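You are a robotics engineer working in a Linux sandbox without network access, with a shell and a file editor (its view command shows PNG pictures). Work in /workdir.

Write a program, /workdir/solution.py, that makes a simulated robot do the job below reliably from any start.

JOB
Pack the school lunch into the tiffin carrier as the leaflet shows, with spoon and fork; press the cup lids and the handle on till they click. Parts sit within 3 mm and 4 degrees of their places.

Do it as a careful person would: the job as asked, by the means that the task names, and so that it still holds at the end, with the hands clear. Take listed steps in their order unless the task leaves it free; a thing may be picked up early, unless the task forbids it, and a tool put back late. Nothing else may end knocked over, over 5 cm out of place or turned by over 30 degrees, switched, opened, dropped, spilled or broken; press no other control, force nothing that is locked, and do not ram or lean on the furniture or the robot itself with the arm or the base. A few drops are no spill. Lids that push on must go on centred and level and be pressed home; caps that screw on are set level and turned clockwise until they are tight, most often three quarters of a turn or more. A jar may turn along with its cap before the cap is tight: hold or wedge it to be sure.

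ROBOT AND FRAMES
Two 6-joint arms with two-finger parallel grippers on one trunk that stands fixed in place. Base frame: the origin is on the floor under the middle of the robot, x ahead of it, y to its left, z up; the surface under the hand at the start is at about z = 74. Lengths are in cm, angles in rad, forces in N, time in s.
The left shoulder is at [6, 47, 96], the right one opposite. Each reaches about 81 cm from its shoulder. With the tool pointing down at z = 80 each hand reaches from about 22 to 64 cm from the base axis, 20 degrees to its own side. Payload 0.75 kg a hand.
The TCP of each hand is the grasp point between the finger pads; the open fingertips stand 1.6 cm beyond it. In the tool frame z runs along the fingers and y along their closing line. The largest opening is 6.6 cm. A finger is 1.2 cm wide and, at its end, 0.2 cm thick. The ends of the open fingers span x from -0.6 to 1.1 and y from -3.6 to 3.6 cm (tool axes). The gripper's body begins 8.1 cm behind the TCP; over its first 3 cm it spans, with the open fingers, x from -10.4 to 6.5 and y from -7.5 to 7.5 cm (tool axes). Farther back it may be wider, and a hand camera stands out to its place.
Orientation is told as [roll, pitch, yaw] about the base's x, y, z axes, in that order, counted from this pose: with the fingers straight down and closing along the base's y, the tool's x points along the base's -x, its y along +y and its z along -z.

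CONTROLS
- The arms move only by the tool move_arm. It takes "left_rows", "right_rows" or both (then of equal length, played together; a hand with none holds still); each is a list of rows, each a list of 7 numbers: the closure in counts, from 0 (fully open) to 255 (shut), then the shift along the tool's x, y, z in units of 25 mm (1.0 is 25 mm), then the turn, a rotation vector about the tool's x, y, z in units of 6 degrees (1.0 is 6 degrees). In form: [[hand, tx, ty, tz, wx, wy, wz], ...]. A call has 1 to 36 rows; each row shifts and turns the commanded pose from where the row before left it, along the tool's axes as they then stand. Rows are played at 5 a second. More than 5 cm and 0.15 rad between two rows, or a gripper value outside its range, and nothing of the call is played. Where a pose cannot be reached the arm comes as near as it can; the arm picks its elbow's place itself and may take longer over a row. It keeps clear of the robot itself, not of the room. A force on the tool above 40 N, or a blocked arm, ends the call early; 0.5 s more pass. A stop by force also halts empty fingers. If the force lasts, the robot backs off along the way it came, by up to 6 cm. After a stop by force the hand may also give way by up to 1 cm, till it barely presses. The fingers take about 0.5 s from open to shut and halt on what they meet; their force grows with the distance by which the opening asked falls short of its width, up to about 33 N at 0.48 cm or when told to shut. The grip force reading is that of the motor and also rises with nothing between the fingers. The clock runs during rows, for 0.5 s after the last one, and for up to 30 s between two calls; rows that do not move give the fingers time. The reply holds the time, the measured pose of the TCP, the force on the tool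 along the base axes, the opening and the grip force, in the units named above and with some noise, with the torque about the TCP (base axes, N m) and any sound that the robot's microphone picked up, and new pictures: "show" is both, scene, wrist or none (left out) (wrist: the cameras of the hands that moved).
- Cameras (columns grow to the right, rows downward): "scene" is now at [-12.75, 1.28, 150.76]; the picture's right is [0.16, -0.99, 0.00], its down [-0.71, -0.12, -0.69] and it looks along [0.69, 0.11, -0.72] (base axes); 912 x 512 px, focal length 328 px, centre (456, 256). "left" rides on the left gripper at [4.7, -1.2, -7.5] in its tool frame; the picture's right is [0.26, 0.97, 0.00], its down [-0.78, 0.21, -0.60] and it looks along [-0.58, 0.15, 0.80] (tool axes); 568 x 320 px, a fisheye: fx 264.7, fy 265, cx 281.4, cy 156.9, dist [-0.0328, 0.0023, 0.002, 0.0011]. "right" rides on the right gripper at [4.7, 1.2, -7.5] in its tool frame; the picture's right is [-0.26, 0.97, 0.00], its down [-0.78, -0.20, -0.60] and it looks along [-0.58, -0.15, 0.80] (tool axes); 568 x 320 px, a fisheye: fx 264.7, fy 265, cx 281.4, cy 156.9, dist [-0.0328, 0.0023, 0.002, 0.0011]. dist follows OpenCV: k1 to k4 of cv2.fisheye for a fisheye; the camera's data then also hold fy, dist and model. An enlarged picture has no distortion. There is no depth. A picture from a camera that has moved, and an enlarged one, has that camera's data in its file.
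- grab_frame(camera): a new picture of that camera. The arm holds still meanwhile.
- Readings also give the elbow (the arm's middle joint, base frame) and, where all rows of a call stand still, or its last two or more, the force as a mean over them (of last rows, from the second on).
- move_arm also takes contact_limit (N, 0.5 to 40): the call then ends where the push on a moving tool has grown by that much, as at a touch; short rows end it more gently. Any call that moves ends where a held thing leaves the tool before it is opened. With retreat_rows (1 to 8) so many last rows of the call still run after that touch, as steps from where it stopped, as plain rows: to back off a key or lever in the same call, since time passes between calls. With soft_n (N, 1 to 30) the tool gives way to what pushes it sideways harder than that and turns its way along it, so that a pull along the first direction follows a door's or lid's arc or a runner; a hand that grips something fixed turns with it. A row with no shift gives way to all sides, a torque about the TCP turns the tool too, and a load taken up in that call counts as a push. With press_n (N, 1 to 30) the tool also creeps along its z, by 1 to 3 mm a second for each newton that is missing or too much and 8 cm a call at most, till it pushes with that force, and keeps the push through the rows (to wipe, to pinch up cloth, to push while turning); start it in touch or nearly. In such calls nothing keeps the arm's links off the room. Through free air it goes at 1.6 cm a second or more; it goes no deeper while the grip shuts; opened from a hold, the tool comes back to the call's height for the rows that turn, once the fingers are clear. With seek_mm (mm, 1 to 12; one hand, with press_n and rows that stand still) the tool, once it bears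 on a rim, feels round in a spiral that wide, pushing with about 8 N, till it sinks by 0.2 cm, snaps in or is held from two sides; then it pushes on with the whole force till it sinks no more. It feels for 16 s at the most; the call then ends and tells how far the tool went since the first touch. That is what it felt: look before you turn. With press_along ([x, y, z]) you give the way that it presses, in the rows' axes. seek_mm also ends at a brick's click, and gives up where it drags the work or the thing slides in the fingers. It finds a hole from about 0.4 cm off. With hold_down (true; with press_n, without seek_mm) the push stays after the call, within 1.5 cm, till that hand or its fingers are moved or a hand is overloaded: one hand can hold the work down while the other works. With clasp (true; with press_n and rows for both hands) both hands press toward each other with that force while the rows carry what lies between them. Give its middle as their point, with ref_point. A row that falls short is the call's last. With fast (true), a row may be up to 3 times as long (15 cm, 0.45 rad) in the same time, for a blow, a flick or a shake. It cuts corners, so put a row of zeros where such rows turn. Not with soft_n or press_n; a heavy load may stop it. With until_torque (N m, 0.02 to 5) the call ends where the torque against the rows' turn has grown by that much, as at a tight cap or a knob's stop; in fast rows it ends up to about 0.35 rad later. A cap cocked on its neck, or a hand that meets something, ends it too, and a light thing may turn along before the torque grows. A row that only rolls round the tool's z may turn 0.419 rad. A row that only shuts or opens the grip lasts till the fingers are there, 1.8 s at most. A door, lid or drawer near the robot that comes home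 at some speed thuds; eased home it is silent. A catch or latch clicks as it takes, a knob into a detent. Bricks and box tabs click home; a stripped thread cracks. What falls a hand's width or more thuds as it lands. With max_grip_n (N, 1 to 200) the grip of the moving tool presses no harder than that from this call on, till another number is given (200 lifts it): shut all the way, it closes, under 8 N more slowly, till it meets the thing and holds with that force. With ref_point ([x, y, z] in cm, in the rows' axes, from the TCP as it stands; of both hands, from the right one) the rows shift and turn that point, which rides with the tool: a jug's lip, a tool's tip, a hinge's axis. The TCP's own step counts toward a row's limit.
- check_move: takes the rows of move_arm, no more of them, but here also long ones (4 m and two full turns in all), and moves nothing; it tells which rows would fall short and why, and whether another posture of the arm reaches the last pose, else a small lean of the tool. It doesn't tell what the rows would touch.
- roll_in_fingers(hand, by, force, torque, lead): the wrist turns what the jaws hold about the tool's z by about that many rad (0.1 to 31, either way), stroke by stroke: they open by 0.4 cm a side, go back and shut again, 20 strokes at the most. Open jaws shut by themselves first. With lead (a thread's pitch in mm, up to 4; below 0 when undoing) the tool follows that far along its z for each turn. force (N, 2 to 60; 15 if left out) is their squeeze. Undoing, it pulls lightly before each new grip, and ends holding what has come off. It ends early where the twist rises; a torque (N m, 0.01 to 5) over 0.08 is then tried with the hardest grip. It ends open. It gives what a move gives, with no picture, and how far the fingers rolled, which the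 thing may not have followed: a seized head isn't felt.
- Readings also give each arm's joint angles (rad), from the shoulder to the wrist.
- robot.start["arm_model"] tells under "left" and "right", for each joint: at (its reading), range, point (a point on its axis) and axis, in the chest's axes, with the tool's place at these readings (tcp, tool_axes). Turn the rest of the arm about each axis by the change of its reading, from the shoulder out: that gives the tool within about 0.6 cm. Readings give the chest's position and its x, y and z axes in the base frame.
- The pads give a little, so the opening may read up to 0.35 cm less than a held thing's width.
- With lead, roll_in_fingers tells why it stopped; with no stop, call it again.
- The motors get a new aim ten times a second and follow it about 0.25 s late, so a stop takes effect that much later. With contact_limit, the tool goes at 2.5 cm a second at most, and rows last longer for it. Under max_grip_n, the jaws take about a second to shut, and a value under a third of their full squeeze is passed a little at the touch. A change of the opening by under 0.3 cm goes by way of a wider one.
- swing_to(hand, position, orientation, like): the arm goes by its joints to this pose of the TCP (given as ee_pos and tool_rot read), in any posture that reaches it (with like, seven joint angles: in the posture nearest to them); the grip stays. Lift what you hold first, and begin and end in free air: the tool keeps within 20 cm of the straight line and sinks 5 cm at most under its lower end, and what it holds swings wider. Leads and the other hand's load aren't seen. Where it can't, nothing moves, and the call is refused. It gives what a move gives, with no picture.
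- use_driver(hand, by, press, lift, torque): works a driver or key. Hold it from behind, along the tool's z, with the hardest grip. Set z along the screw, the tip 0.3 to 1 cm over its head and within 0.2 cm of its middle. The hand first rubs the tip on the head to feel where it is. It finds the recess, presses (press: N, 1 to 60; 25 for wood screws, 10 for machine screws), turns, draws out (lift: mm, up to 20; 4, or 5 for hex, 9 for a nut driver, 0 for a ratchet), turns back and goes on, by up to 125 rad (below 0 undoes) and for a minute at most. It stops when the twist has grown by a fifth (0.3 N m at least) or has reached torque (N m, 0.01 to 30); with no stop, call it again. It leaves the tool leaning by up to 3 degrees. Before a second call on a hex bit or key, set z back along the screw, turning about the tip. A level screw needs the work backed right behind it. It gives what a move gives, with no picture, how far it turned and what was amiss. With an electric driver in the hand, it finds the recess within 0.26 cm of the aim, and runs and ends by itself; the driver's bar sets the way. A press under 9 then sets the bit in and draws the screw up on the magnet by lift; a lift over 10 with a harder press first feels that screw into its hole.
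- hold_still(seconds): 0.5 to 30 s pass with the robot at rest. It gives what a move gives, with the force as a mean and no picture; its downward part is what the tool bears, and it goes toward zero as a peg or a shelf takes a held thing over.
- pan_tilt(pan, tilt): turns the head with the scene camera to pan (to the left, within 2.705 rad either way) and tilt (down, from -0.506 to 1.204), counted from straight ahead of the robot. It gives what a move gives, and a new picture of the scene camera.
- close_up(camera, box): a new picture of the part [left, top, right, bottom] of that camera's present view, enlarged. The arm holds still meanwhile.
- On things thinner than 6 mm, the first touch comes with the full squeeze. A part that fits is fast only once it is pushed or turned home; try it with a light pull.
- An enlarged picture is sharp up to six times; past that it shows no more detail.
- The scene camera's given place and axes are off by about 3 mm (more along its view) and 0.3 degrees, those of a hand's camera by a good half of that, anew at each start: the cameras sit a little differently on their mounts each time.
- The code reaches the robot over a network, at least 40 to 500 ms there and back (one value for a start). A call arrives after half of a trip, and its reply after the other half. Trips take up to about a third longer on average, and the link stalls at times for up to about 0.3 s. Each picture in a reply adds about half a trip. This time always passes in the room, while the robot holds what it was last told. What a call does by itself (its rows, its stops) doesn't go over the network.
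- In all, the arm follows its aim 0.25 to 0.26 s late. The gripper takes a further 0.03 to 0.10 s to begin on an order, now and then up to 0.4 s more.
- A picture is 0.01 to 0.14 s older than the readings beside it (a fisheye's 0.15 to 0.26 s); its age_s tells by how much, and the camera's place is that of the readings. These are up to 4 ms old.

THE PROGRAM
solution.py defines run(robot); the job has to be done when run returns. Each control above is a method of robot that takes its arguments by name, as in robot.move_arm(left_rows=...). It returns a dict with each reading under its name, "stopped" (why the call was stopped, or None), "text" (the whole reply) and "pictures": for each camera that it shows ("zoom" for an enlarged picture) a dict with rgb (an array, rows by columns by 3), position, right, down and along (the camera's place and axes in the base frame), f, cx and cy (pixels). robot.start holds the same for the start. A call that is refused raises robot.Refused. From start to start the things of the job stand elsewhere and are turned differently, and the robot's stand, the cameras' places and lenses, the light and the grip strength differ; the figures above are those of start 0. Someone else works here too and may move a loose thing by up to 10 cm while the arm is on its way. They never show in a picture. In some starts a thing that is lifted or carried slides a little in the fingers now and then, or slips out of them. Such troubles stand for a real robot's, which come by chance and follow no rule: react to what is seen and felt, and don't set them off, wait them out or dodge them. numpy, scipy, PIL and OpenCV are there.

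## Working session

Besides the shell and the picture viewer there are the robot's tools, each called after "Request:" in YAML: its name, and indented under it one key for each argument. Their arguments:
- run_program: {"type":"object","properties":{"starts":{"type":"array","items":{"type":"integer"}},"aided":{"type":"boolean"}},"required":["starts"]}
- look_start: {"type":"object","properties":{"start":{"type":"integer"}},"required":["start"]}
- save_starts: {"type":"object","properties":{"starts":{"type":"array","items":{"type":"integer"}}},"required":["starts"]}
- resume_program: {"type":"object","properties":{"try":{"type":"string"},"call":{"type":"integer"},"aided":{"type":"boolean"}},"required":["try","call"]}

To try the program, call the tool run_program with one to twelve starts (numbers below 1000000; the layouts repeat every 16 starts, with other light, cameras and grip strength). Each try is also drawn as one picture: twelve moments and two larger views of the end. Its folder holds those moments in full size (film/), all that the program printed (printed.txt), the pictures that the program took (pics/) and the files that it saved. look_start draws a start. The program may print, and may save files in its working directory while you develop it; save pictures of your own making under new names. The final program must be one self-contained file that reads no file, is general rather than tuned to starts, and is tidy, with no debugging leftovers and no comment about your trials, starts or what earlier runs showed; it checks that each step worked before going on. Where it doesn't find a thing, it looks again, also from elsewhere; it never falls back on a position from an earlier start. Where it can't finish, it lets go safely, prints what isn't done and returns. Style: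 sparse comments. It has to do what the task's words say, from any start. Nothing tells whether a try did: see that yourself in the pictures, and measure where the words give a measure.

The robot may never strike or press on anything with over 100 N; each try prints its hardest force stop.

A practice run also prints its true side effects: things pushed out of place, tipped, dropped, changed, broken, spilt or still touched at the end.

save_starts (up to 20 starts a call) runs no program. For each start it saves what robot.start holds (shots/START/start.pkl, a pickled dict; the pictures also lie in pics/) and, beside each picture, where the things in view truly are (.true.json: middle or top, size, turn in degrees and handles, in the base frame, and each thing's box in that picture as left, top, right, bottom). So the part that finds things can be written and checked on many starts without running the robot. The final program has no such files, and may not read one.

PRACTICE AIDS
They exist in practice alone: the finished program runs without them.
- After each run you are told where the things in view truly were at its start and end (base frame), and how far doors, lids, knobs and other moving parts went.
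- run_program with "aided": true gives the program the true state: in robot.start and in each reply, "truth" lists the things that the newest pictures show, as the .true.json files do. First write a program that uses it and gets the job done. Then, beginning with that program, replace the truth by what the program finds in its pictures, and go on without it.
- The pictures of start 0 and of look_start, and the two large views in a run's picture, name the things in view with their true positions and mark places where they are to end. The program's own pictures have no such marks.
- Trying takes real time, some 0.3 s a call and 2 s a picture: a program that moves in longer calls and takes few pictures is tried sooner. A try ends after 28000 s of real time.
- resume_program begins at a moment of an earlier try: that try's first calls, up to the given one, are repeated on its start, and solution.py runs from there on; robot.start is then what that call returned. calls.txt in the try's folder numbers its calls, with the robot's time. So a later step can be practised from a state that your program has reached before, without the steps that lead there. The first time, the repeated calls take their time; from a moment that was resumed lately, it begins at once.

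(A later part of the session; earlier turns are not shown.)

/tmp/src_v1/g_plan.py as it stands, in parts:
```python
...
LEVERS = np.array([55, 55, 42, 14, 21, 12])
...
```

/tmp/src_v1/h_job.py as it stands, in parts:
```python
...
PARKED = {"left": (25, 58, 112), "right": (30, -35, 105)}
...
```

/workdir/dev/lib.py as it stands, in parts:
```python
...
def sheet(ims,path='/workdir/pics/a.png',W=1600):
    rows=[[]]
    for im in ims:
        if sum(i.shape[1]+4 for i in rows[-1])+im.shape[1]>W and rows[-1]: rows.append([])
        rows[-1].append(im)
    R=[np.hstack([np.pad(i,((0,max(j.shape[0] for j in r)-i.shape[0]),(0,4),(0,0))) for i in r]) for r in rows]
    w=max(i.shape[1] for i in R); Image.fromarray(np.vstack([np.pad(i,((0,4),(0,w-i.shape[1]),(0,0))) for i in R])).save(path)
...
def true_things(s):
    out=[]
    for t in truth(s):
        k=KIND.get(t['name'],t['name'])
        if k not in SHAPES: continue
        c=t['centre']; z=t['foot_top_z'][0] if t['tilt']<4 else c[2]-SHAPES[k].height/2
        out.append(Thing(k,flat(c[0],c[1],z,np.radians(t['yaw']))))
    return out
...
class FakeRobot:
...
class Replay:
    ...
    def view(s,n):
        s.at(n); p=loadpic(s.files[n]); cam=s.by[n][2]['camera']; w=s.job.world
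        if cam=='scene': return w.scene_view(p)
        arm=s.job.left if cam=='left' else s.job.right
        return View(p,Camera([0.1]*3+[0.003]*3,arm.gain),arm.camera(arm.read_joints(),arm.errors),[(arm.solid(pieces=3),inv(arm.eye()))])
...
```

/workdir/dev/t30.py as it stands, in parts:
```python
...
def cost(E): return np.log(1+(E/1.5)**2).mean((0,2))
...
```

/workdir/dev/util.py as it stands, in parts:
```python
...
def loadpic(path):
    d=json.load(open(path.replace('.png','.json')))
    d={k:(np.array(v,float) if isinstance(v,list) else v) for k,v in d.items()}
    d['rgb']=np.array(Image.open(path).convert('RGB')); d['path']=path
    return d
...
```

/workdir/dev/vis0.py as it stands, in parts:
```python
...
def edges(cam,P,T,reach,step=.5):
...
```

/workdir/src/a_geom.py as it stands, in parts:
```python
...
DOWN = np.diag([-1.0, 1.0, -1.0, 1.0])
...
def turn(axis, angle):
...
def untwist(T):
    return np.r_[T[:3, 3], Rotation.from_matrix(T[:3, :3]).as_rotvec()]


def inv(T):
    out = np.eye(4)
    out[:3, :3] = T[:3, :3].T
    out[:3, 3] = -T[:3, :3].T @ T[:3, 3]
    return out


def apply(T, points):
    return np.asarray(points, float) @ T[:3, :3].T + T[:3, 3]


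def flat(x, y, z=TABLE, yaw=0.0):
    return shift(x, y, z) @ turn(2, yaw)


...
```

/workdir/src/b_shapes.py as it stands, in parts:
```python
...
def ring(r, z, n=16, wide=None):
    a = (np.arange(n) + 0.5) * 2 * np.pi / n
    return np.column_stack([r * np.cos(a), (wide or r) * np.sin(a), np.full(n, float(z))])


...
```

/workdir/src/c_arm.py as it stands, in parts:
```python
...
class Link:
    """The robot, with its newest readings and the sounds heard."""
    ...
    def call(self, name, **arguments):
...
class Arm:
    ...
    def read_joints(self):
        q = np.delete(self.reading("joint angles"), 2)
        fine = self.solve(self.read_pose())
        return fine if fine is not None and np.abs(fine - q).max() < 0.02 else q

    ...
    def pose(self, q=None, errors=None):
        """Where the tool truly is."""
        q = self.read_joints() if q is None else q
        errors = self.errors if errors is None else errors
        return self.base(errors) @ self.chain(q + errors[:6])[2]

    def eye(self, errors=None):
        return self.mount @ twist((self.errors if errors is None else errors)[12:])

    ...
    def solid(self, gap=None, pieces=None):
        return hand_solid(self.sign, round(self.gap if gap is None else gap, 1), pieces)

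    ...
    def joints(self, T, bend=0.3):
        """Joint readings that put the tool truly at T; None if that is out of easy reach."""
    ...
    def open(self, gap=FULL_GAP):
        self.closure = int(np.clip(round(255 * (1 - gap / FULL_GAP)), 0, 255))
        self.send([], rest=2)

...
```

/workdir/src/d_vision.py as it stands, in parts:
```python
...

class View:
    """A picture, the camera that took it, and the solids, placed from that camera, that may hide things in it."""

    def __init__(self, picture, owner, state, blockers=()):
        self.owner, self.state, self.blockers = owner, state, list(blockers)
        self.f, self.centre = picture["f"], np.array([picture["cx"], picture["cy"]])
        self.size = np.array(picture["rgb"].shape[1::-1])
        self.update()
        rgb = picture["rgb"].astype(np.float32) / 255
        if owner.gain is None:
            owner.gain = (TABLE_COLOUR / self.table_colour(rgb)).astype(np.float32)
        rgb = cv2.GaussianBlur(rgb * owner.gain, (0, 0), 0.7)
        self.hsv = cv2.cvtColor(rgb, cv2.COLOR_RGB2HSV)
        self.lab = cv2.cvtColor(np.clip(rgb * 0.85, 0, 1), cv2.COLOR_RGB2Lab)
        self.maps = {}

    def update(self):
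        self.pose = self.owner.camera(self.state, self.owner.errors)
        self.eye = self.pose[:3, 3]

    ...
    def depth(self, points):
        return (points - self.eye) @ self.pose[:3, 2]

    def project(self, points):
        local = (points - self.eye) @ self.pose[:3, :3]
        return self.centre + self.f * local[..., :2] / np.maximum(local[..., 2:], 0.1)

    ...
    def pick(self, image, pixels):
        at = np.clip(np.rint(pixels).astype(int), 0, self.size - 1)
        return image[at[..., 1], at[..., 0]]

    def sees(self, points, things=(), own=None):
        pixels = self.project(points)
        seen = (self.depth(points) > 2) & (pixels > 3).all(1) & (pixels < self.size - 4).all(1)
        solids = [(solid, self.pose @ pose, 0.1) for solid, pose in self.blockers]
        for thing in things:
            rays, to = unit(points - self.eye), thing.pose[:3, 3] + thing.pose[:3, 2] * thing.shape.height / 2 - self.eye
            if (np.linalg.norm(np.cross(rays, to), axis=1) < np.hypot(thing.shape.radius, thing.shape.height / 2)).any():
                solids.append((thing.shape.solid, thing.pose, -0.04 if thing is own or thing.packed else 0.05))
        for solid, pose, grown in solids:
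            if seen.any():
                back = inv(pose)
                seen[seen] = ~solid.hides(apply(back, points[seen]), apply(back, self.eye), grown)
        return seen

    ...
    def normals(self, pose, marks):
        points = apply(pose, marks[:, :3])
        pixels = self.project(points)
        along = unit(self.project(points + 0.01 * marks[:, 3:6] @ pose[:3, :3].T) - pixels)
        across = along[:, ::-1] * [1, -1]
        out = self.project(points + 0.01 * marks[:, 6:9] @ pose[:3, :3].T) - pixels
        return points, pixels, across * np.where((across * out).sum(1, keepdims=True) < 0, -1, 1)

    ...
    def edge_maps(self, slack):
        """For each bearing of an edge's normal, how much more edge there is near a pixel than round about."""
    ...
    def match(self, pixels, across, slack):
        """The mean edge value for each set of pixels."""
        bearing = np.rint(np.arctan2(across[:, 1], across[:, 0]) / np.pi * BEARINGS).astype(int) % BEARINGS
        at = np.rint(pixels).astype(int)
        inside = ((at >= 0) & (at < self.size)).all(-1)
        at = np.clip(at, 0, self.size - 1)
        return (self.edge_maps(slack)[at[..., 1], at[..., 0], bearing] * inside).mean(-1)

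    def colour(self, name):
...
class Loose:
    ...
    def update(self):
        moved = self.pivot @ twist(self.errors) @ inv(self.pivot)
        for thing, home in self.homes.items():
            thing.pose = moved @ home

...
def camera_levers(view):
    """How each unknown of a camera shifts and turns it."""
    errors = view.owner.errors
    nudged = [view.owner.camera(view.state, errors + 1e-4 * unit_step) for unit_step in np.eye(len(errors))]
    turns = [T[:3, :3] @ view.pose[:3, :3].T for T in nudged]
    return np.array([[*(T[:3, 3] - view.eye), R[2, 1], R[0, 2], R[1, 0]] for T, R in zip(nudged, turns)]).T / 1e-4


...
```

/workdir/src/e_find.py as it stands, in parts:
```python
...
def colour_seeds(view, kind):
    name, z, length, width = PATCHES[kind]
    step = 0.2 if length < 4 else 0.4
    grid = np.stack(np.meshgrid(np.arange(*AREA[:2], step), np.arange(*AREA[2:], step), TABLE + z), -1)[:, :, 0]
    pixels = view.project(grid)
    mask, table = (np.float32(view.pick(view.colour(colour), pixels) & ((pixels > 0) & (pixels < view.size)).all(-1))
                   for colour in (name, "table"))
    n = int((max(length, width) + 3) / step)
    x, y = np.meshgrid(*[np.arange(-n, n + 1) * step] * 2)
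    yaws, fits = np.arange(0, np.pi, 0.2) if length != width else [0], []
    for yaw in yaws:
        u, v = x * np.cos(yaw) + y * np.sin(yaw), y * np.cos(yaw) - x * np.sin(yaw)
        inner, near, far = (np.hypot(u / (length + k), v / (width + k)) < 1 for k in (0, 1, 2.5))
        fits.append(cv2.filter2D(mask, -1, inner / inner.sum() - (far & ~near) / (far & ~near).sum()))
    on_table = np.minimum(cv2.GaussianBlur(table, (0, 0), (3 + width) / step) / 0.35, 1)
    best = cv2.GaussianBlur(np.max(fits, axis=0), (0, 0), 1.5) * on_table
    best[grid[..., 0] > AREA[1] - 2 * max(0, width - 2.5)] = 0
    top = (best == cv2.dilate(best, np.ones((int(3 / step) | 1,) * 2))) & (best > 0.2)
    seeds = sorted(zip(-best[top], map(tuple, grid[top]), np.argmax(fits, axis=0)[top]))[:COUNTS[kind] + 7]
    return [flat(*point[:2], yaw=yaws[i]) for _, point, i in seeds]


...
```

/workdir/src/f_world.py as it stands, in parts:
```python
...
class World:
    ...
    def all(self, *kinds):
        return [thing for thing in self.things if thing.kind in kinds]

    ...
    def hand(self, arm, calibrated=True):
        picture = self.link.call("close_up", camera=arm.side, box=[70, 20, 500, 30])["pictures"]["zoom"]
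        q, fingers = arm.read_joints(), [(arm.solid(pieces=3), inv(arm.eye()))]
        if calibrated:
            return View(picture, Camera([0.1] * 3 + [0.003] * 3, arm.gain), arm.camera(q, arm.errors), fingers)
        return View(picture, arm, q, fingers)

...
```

View /workdir/runs/013_start3/film.png

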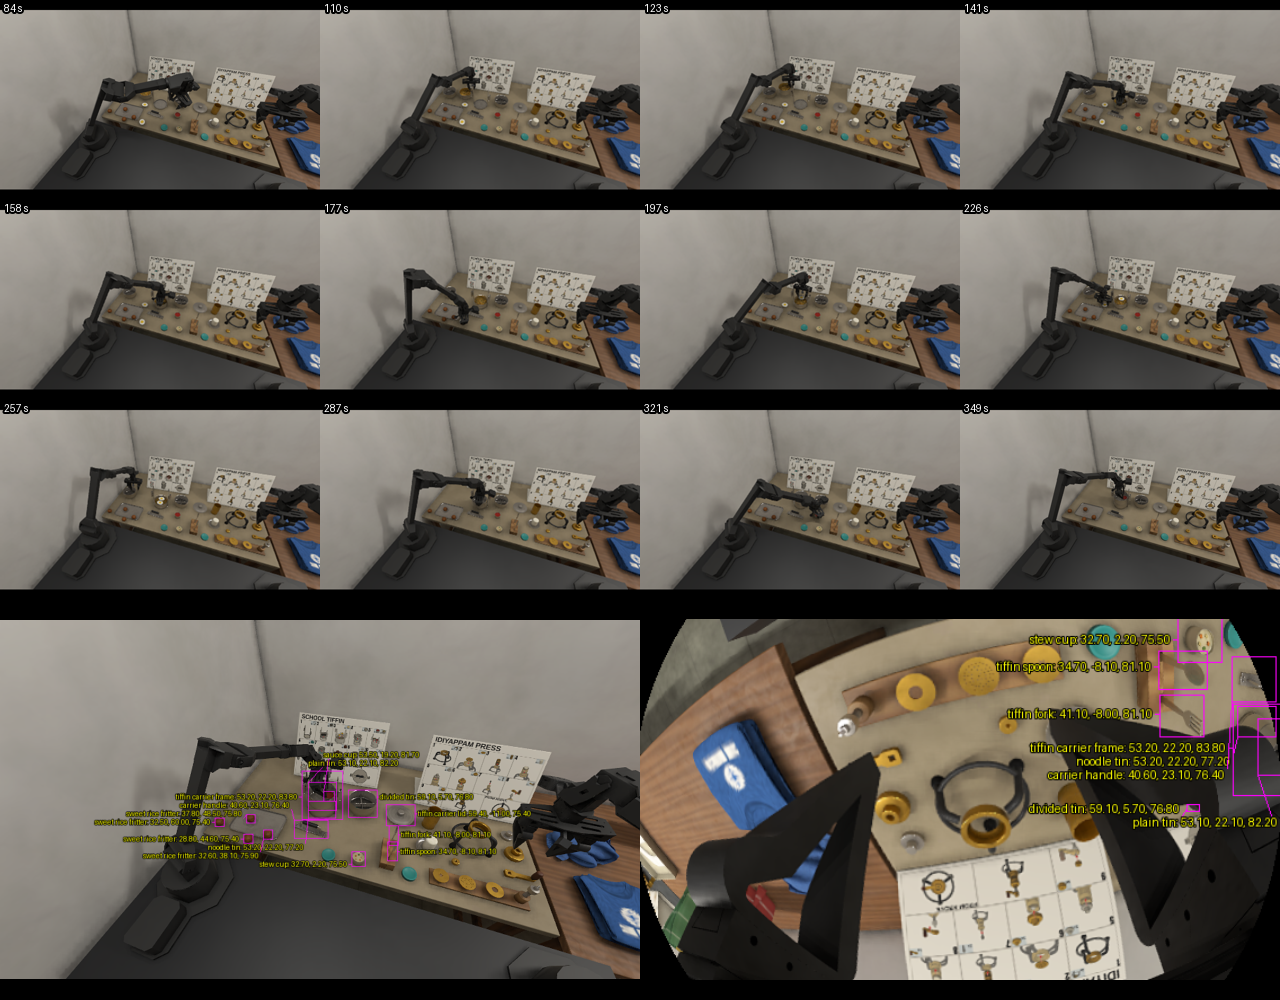

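```bash
cd /workdir; ls runs/013_start3/pics | head -50 | tr '\n' ' '; echo; f=$(ls runs/013_start3/pics/*_zoom.json | head -1); for f in $(ls runs/013_start3/pics/*_zoom.json | head -4); do cat $f | tr -d ' \n' | cut -c1-420; echo; done; cat start0/pics/000_left.json | tr -d ' \n'; echo; grep -n "def route" -A6 /tmp/src_v1/g_plan.py; grep -n "margin" /tmp/src_v1/g_plan.py; cat dev/util.py
```

```text
102_zoom.json 102_zoom.png 106_zoom.json 106_zoom.png 107_zoom.json 107_zoom.png 109_zoom.json 109_zoom.png 115_zoom.json 115_zoom.png 116_zoom.json 116_zoom.png 119_zoom.json 119_zoom.png 120_zoom.json 120_zoom.png 124_zoom.json 124_zoom.png 125_zoom.json 125_zoom.png 136_zoom.json 136_zoom.png 137_zoom.json 137_zoom.png 138_zoom.json 138_zoom.png 142_zoom.json 142_zoom.png 143_zoom.json 143_zoom.png 145_zoom.json 145_zoom.png 152_zoom.json 152_zoom.png 153_zoom.json 153_zoom.png 155_zoom.json 155_zoom.png 156_zoom.json 156_zoom.png 162_zoom.json 162_zoom.png 163_zoom.json 163_zoom.png 168_zoom.json 168_zoom.png 169_zoom.json 169_zoom.png 170_zoom.json 170_zoom.png 
{"position":[-12.98,2.38,150.8],"right":[0.295,-0.9555,0.0],"down":[-0.6841,-0.2112,-0.6981],"along":[0.6671,0.2059,-0.716],"f":1650.0,"cx":453.5,"cy":216.1,"age_s":0.05}

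{"position":[27.14,31.97,89.93],"right":[0.6754,0.7373,0.014],"down":[0.6188,-0.577,0.533],"along":[0.401,-0.3514,-0.8459],"f":221.0,"cx":274.9,"cy":433.4,"age_s":0.25}

{"position":[-12.98,2.38,150.8],"right":[0.295,-0.9555,0.0],"down":[-0.6841,-0.2112,-0.6981],"along":[0.6671,0.2059,-0.716],"f":729.4,"cx":458.2,"cy":207.5,"age_s":0.041}

{"position":[27.59,31.72,87.5],"right":[0.676,0.7367,0.0175],"down":[0.627,-0.5876,0.5115],"along":[0.387,-0.3349,-0.8592],"f":221.0,"cx":274.9,"cy":433.4,"age_s":0.25}

{"position":[30.0,22.27,116.23],"right":[-0.2552,0.9667,0.0164],"down":[0.7847,0.1972,0.5876],"along":[0.5648,0.1628,-0.809],"f":264.7,"cx":281.4,"cy":156.9,"fy":265.0,"dist":[-0.0328,0.0023,0.002,0.0011],"model":"fisheye","age_s":0.2}
117:    def route(self, goal, gap):
118-        """A free path of joint angles to the goal, and the room at each of its points."""
119-        arm, random = self.arm, np.random.default_rng(0)
120-
121-        def measure(q):
122-            T = arm.pose(q)
123-            room, low = self.room(q, gap), apply(T, (0, 0, TIP))[2]
import json,glob,pickle,os,sys
import numpy as np, cv2
from PIL import Image
sys.path.insert(0,'/workdir/dev')
def loadpic(path):
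    d=json.load(open(path.replace('.png','.json')))
    d={k:(np.array(v,float) if isinstance(v,list) else v) for k,v in d.items()}
    d['rgb']=np.array(Image.open(path).convert('RGB')); d['path']=path
    return d
def truth(s):
    T={}
    for c in ['scene','left','right']:
        for t in json.load(open(f'/workdir/shots/{s%16}/pics/000_{c}.true.json'))['things']:
            T[(t['name'],tuple(t['centre']))]=t
    return list(T.values())
def zooms(D):
    log=pickle.load(open(D+'/log.pkl','rb')); fs=sorted(glob.glob(D+'/pics/*_zoom.png'),key=lambda f:int(os.path.basename(f).split('_')[0])); out=[]; last=None;i=0
    for n,k,r in log:
        if 'left_ee_pos' in r: last=r
        if n=='close_up':
            p=loadpic(fs[i]); i+=1; p.update(r['pictures']['zoom']); p['cam']=k['camera']; p['state']=last; out.append(p)
    return out
```

```bash
cd /workdir; cat > dev/t33.py <<'E'
from lib import *
K=np.array([[264.7,0,281.4],[0,265,156.9],[0,0,1]]); Dd=np.array([-0.0328,0.0023,0.002,0.0011])
b=np.array([(x,0) for x in range(0,569,20)]+[(568,y) for y in range(0,321,20)]+[(x,320) for x in range(568,-1,-20)]+[(0,y) for y in range(320,-1,-20)],float)
u=cv2.fisheye.undistortPoints(b[None],K,Dd)[0]*221+[274.9,433.4]
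ims=[]
for n in (86,88,97,102,113,149,161,171,178,193,197,204):
    im=np.array(Image.open('/workdir/runs/013_start3/f%04d.jpg'%n))[:,:568].copy()
    cv2.polylines(im,[np.int32(u)],True,(255,0,0),2); cv2.putText(im,str(n),(10,30),0,1,(255,255,0),2); ims.append(cv2.resize(im,None,fx=.69,fy=.69,interpolation=cv2.INTER_AREA))
sheet(ims)
E
cd dev; python3 t33.py; sed -n 117,150p /tmp/src_v1/g_plan.py
```

```text
    def route(self, goal, gap):
        """A free path of joint angles to the goal, and the room at each of its points."""
        arm, random = self.arm, np.random.default_rng(0)

        def measure(q):
            T = arm.pose(q)
            room, low = self.room(q, gap), apply(T, (0, 0, TIP))[2]
            if arm.load:
                room, low = min(room, self.load_room(T)), apply(T @ arm.grip, arm.load.shape.corners)[:, 2].min()
            return T[:3, 3], room, low

        ends = [measure(arm.goal), measure(goal)]

        def walk(a, b):
            """As much of the direct way as is free."""
            way = []
            for share in np.linspace(0, 1, int(np.abs((b - a) * LEVERS).max() / 1.3) + 2)[1:]:
                q = b if share == 1 else self.upright(a + (b - a) * share)
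                if q is None or np.abs(q - (way[-1][0] if way else a)).max() > 0.3:
                    return way, False
                place, room, low = measure(q)
                near = [end for end in ends if np.linalg.norm(place - end[0]) < 12]
                if (room < min([1.4] + [end[1] - 0.25 * abs(end[1]) for end in near])
                        or low < min([TABLE + CRUISE] + [end[2] for end in near]) - 0.6):
                    return way, False
                way.append((q, room))
            return way, True

        trees = [[[arm.goal]], [[goal]]]
        corners = [arm.goal, goal] if walk(arm.goal, goal)[1] else None
        for tries in range(400):
            if corners:
                break
            scatter = min(1, 0.3 + tries / 60) * np.array([0.25, 0.35, 0.35, 0.5, 0.35, 0.6])
```

View /workdir/pics/a.png

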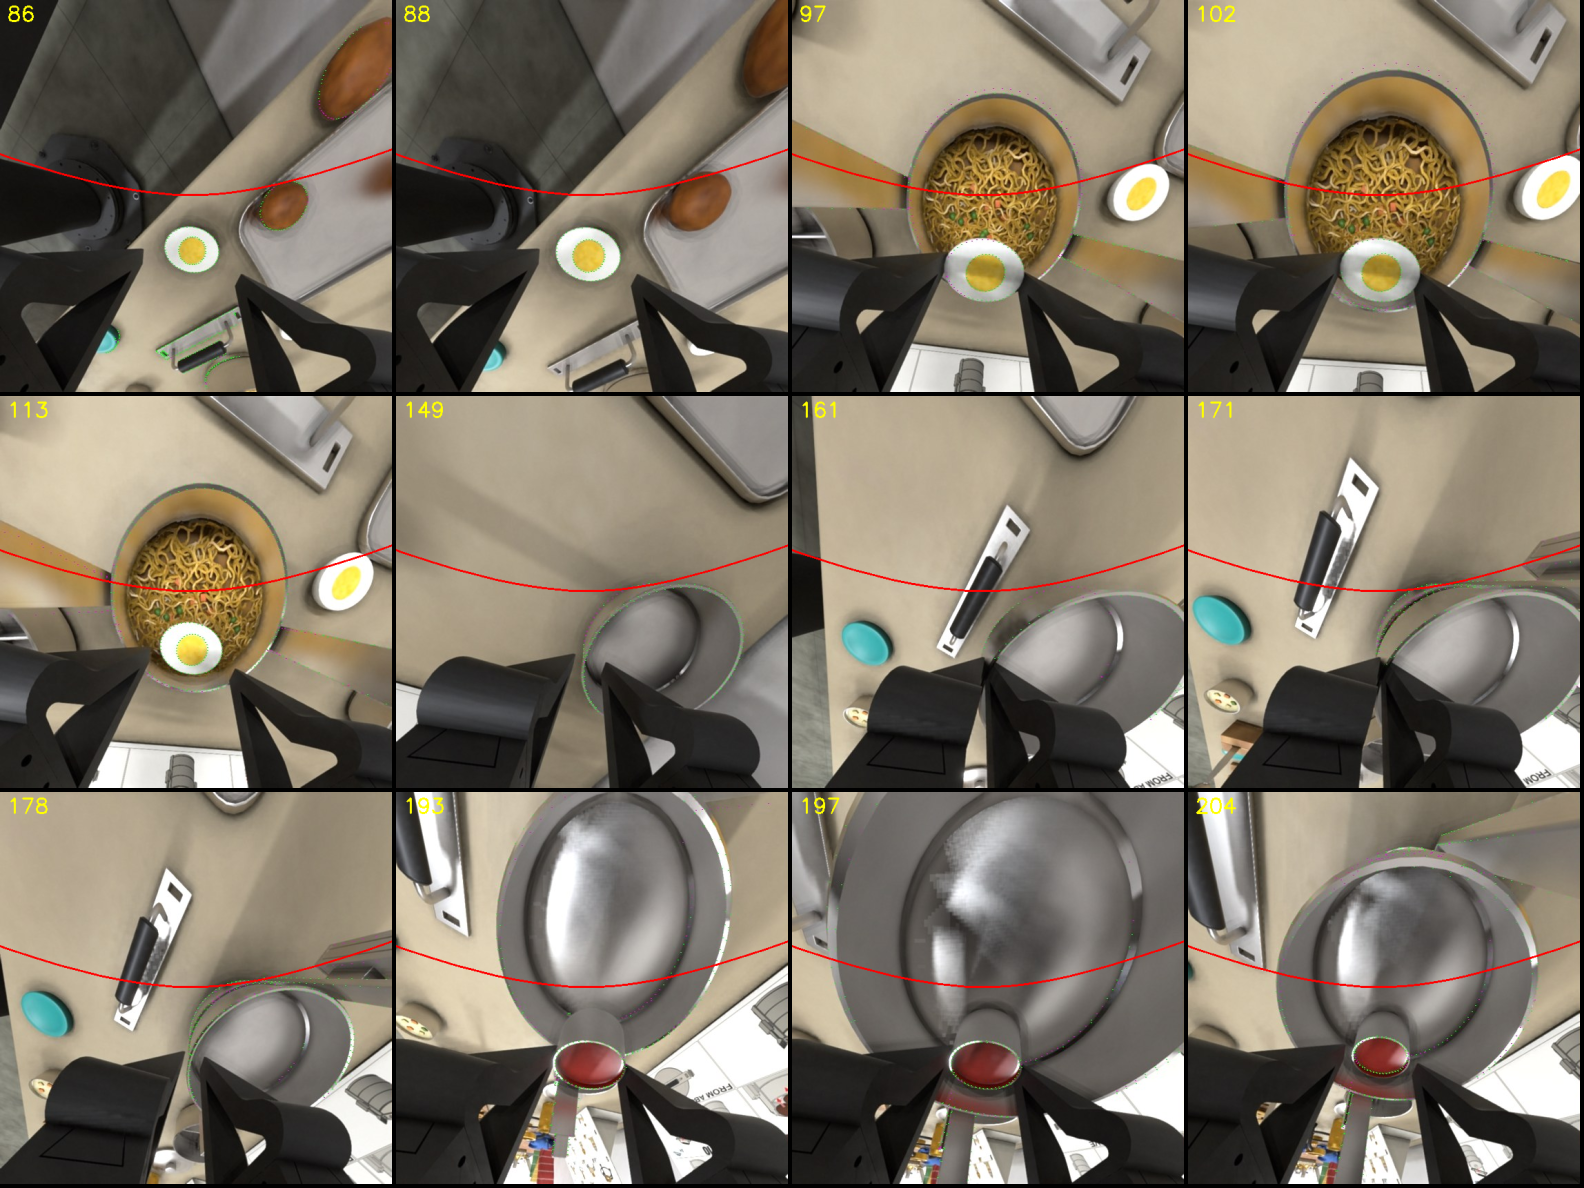

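```bash
cd /workdir; python3 - <<'E'
import re
p='src/d_vision.py'; s=open(p).read()
s=s.replace('''class View:
    """A picture,''','''def straightened(picture, f=280.0, size=(840, 480)):
    """A fisheye picture as a pinhole camera would take it."""
    lens = np.array([[picture["f"], 0, picture["cx"]], [0, picture["fy"], picture["cy"]], [0, 0, 1]])
    pinhole = np.array([[f, 0, size[0] / 2], [0, f, size[1] / 2], [0, 0, 1]])
    x, y = cv2.fisheye.initUndistortRectifyMap(lens, np.array(picture["dist"], float), np.eye(3), pinhole, size, cv2.CV_32F)
    rgb = cv2.remap(picture["rgb"], x, y, cv2.INTER_CUBIC, borderMode=cv2.BORDER_REPLICATE)
    filled = (y > 2) & (y < len(picture["rgb"]) - 3)
    return {**picture, "rgb": rgb, "filled": filled, "f": f, "cx": size[0] / 2, "cy": size[1] / 2}


class View:
    """A picture,''')
s=s.replace('''        self.size = np.array(picture["rgb"].shape[1::-1])
''','''        self.size = np.array(picture["rgb"].shape[1::-1])
        self.filled = np.pad(picture.get("filled", np.ones(self.size[::-1], bool))[4:-4, 4:-4], 4)
''')
s=s.replace('''        pixels = self.project(points)
        seen = (self.depth(points) > 2) & (pixels > 3).all(1) & (pixels < self.size - 4).all(1)
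''','''        seen = (self.depth(points) > 2) & self.pick(self.filled, self.project(points))
''')
s=s.replace('''        at = np.rint(pixels).astype(int)
        inside = ((at >= 0) & (at < self.size)).all(-1)
        at = np.clip(at, 0, self.size - 1)
        return (self.edge_maps(slack)[at[..., 1], at[..., 0], bearing] * inside).mean(-1)
''','''        x, y = np.moveaxis(np.clip(np.rint(pixels).astype(int), 0, self.size - 1), -1, 0)
        return (self.edge_maps(slack)[y, x, bearing] * self.filled[y, x]).mean(-1)
''')
open(p,'w').write(s)
p='src/e_find.py'; s=open(p).read()
s=s.replace('''    pixels = view.project(grid)
    mask, table = (np.float32(view.pick(view.colour(colour), pixels) & ((pixels > 0) & (pixels < view.size)).all(-1))
                   for colour in (name, "table"))
''','''    mask, table = (np.float32(view.pick(view.colour(colour) & view.filled, view.project(grid))) for colour in (name, "table"))
''')
open(p,'w').write(s)
p='src/f_world.py'; s=open(p).read()
s=s.replace('''self.link.call("close_up", camera=arm.side, box=[70, 20, 500, 30])["pictures"]["zoom"]''','''straightened(self.link.call("grab_frame", camera=arm.side)["pictures"][arm.side])''')
open(p,'w').write(s)
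E
cat > dev/t34.py <<'E'
from lib import *
ims=[]
for s in (0,3,5,9):
    st=pickle.load(open(f'/workdir/shots/{s}/start.pkl','rb')); p=st['pictures']['left']
    if s==0: print({k:(v if k!='rgb' else v.shape) for k,v in p.items()})
    q=straightened(p); im=q['rgb'].copy(); im[~q['filled']]//=3; ims.append(cv2.resize(im,None,fx=.9,fy=.9,interpolation=cv2.INTER_AREA))
sheet(ims)
# pixel convention: whole scene vs zoom
import glob
for d in ('010_start3','003_start4','003_start5'):
    fs=sorted(glob.glob(f'/workdir/runs/{d}/pics/*.png'))[:8]; P=[loadpic(f) for f in fs]; print(d,[(os.path.basename(p['path']),p['f'],p['cx'],p['cy'],p['rgb'].shape[:2]) for p in P])
    W=[p for p in P if 'scene' in p['path']][-1]
    for Z in [p for p in P if 'zoom' in p['path'] and np.allclose(p['along'],W['along'],atol=1e-3)][:2]:
        k=Z['f']/W['f']; M=np.array([[k,0,Z['cx']-k*W['cx']],[0,k,Z['cy']-k*W['cy']]])
        a=cv2.warpAffine(W['rgb'],M,Z['rgb'].shape[1::-1],flags=cv2.INTER_CUBIC); g=lambda x:cv2.GaussianBlur(np.float32(x).mean(2),(0,0),2)
        w=np.eye(2,3,dtype=np.float32); cv2.findTransformECC(g(a),g(Z['rgb']),w,cv2.MOTION_TRANSLATION); print(k,w[:,2],'corner-based would give',(k-1)/2)
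E
cd dev; python3 t34.py
```

```text
{'position': array([ 30.  ,  22.27, 116.23]), 'right': array([-0.26,  0.97,  0.02]), 'down': array([0.78, 0.2 , 0.59]), 'along': array([ 0.56,  0.16, -0.81]), 'f': 264.7, 'cx': 281.4, 'cy': 156.9, 'fy': 265.0, 'dist': array([-0.03,  0.  ,  0.  ,  0.  ]), 'model': 'fisheye', 'age_s': 0.2, 'rgb': (320, 568, 3)}
010_start3 [('000_left.png', 264.7, 281.4, 156.9, (320, 568)), ('000_right.png', 264.7, 281.4, 156.9, (320, 568)), ('000_scene.png', 331.1, 456.0, 256.0, (512, 912)), ('003_scene.png', 331.1, 456.0, 256.0, (512, 912)), ('004_zoom.png', 729.4, 458.2, 207.5, (512, 912)), ('007_zoom.png', 221.0, 274.9, 433.4, (568, 568)), ('009_zoom.png', 221.0, 274.9, 433.4, (568, 568)), ('012_zoom.png', 221.0, 274.9, 433.4, (568, 568))]
2.2029598308668072 [0.65 0.56] corner-based would give 0.6014799154334036
003_start4 [('000_left.png', 264.7, 281.4, 156.9, (320, 568)), ('000_right.png', 264.7, 281.4, 156.9, (320, 568)), ('000_scene.png', 322.7, 456.0, 256.0, (512, 912)), ('003_scene.png', 322.7, 456.0, 256.0, (512, 912)), ('004_zoom.png', 1573.7, 317.0, 582.8, (512, 912)), ('005_zoom.png', 754.4, 471.2, 194.0, (512, 912)), ('006_zoom.png', 2118.0, 446.2, 295.4, (512, 912))]
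4.876665633715525 [2.07 1.86] corner-based would give 1.9383328168577627
2.3377750232414005 [0.7  0.76] corner-based would give 0.6688875116207003
003_start5 [('000_left.png', 264.7, 281.4, 156.9, (320, 568)), ('000_right.png', 264.7, 281.4, 156.9, (320, 568)), ('000_scene.png', 332.5, 456.0, 256.0, (512, 912)), ('003_scene.png', 332.5, 456.0, 256.0, (512, 912)), ('004_zoom.png', 1576.1, 313.8, 578.4, (512, 912)), ('005_zoom.png', 753.2, 470.7, 192.6, (512, 912)), ('006_zoom.png', 2127.8, 443.2, 288.0, (512, 912))]
4.74015037593985 [1.71 1.86] corner-based would give 1.870075187969925
2.265263157894737 [0.56 0.64] corner-based would give 0.6326315789473684
```

View /workdir/pics/a.png

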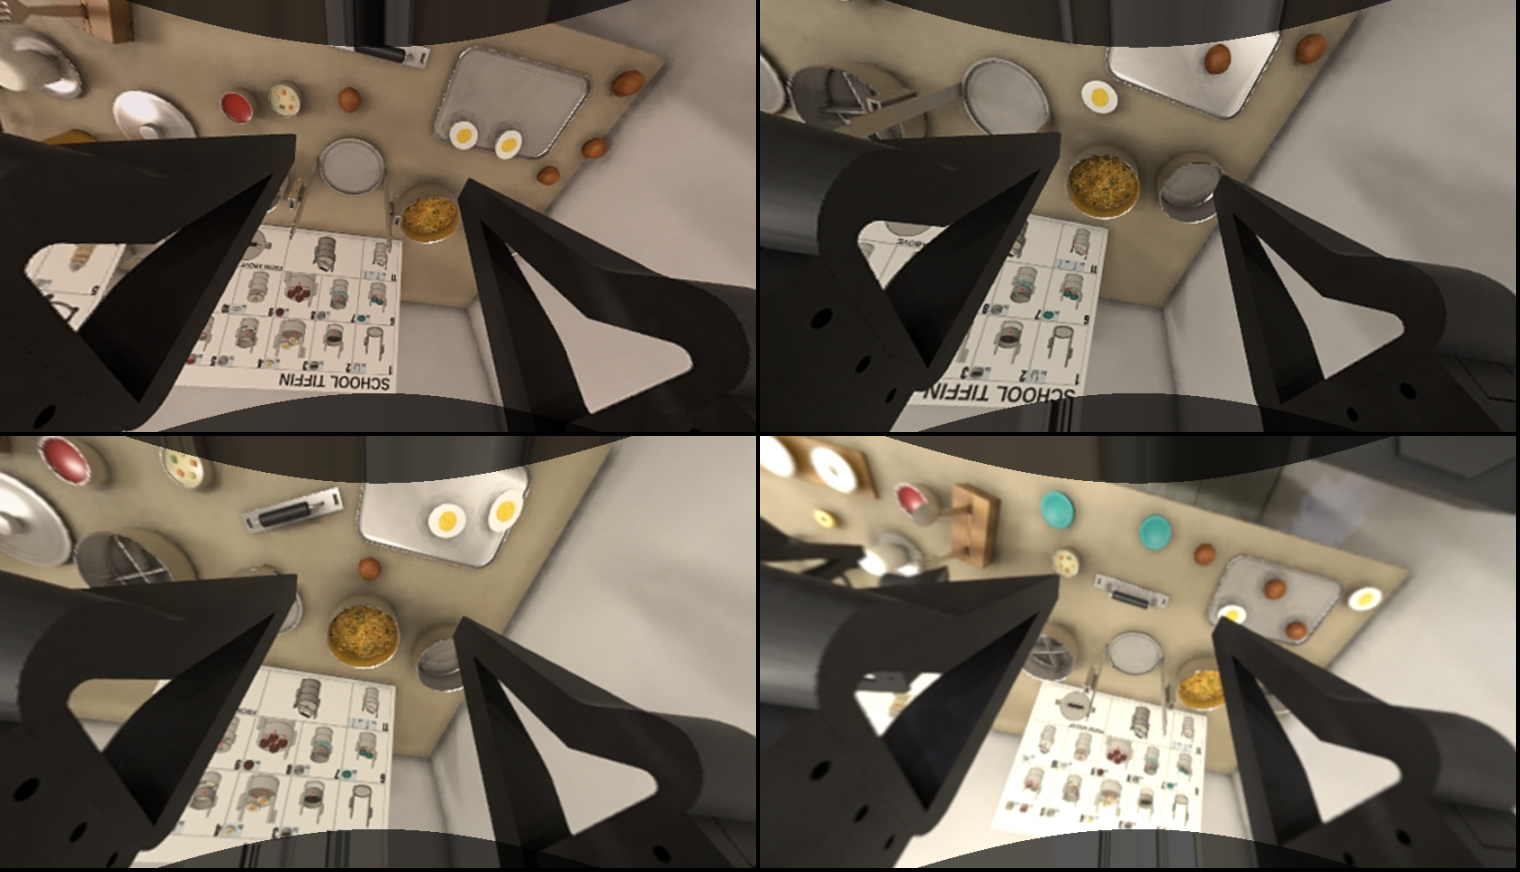

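```bash
cd /workdir; export OMP_NUM_THREADS=1 OPENBLAS_NUM_THREADS=1
sed -i 's|self.f, self.centre = picture\["f"\], np.array(\[picture\["cx"\], picture\["cy"\]\])|self.f, self.centre = picture["f"], np.array([picture["cx"], picture["cy"]]) - 0.5|' src/d_vision.py
sed -i 's|"f": f, "cx": size\[0\] / 2, "cy": size\[1\] / 2}|"f": f, "cx": size[0] / 2 + 0.5, "cy": size[1] / 2 + 0.5}|' src/d_vision.py
cat > dev/t35.py <<'E'
from lib import *
side=sys.argv[1]; rng=np.random.default_rng(1)
st=pickle.load(open('/workdir/shots/3/start.pkl','rb')); link=Link(FakeRobot(st)); A=Arm(link,side); A.gain=np.ones(3,np.float32)
v=View(straightened(st['pictures'][side]),A,A.read_joints(),[(A.solid(6.6,3),inv(A.eye()))])
lay=[true_things(s) for s in (0,3,5,9,12)]
def info(q):
    v.state=q; v.update(); L=camera_levers(v); Hs=[]; cnt=[]
    for T in lay:
        H=np.zeros((6,6)); c=0
        for t in T:
            m=t.shape.edges[::6]
            if len(m)==0: m=np.c_[ring(1.7,1.45,8),np.roll(ring(1,0,8),2,0),ring(1,0,8),np.zeros((8,3))]
            m=m[v.sees(apply(t.pose,m[:,:3]))]
            if len(m)<5: continue
            P,px,ac=v.normals(t.pose,m); d=v.depth(P); sl=np.column_stack([ac*(v.f/d)[:,None],-((px-v.centre)*ac).sum(1)/d])@v.pose[:3,:3].T
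            r=np.hstack([sl,np.cross(P-v.eye,sl)]); H+=r.T@r/len(m)*2/(.3+(.05*v.f/d.mean())**2); c+=d.mean()<50
        Hs.append(L.T@np.linalg.inv(np.linalg.inv(H+1e-6*np.eye(6))+np.diag([.03]*3+[.001]*3)**2)@L); cnt.append(c)
    return np.mean(Hs,0),min(cnt)
C=[]
while len(C)<500:
    if side=='left': p=(rng.integers(26,56),rng.integers(0,50),rng.integers(99,104))
    else: p=(rng.integers(26,52),rng.integers(-22,8),rng.integers(99,104))
    p=(*map(int,p),round(rng.uniform(-2.8,2.8),1),round(rng.uniform(-.6,.6),1),round(rng.uniform(-.5,.5),1))
    q=A.joints(flat(*p[:4])@turn(1,p[4])@turn(0,p[5])@DOWN,0.55)
    if q is None or abs(q[5])>2.3 or abs(q[3])>1.2 or not .45<q[4]<1.95: continue
    H,c=info(q)
    if c>=(6 if side=='left' else 4): C.append((p,q,H,c))
W=[]
while len(W)<60:
    p=(rng.uniform(30,60),rng.uniform(-8,52) if side=='left' else rng.uniform(-14,4),rng.uniform(76,92))
    q=A.joints(flat(*p,rng.uniform(-3,3))@turn(1,rng.uniform(-.5,.5))@DOWN)
    if q is None: continue
    T0=A.pose(q); W.append(np.array([untwist(inv(T0)@A.pose(q,1e-4*e))*[1,1,1,5,5,5] for e in np.eye(18)]).T/1e-4)
G=sum(w.T@w for w in W)/len(W); cost=lambda S:np.sqrt(np.trace(G@np.linalg.inv(np.diag(A.spread**-2.)+sum(C[i][2] for i in S))))
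n=8 if side=='left' else 6; S=[]
for k in range(n): S.append(min(set(range(len(C)))-set(S),key=lambda i:cost(S+[i]))); print(k,round(cost(S),3))
for r in range(2):
    for k in range(n): R=S[:k]+S[k+1:]; S[k]=min(set(range(len(C)))-set(R),key=lambda i:cost(R+[i]))
q0=A.joints(flat(*PARKED[side])@DOWN)
S=min(itertools.permutations(S),key=lambda o:sum(np.abs((b-a)*LEVERS).max() for a,b in zip([q0]+[C[i][1] for i in o],[C[i][1] for i in o]+[q0]*(side=='right'))))
print(cost(S)); print([C[i][0] for i in S]); print([C[i][3] for i in S]); print(np.array([C[i][1] for i in S]))
E
cd dev; (python3 t35.py left > /tmp/l.txt 2>&1 & python3 t35.py right > /tmp/r.txt 2>&1; wait); cat /tmp/l.txt /tmp/r.txt | sed 's/np.float64//g; s/np.int64//g'
```

```text
0 0.575
1 0.263
2 0.164
3 0.104
4 0.084
5 0.076
6 0.07
7 0.065
0.061197635345733394
[(27, 45, 100, -0.5, -0.6, -0.1), (54, 32, 99, 1.8, 0.6, -0.4), (54, 29, 102, 1.7, -0.6, -0.3), (47, 19, 100, 1.2, 0.6, 0.3), (44, 26, 99, -1.6, -0.4, -0.4), (45, 43, 100, -2.0, 0.6, -0.5), (44, 15, 100, -2.0, 0.5, 0.4), (27, 9, 100, -0.3, -0.5, 0.4)]
[(9), (8), (6), (9), (6), (8), (8), (8)]
[[-0.4  -0.76  2.51  0.58  1.14 -1.11]
 [ 0.17  0.16  1.77  0.56  0.66  1.74]
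 [ 0.59  0.63  0.9  -0.65  1.74  2.13]
 [ 0.38  0.72  0.81  0.61  1.9   1.6 ]
 [ 0.3   0.45  1.27  0.47  1.72 -1.38]
 [ 0.37  0.41  1.38 -0.58  1.85 -1.49]
 [ 0.93  0.37  1.4  -0.64  1.29 -1.01]
 [ 1.34  0.31  1.49 -0.62  1.5   1.23]]
0 0.431
1 0.239
2 0.151
3 0.12
4 0.103
5 0.088
0.08665266557604186
[(32, -9, 99, 0.1, -0.5, 0.2), (31, -13, 100, 1.8, 0.6, -0.4), (30, 2, 102, 2.3, -0.6, 0.1), (36, -14, 100, 1.4, 0.0, 0.5), (48, -14, 103, -0.3, 0.6, 0.5), (28, -20, 100, 2.5, -0.4, -0.3)]
[(8), (7), (7), (5), (9), (6)]
[[ 1.1   0.09  1.79 -0.39  0.84  1.14]
 [ 1.23  0.35  1.46 -0.66  1.61 -0.63]
 [ 0.9   0.68  0.8   0.61  1.65 -1.37]
 [ 0.67  0.53  1.08  0.38  1.86 -0.68]
 [ 0.41  0.65  0.88  0.76  1.67  0.92]
 [ 0.63 -0.14  2.02  0.51  1.13 -2.  ]]
```

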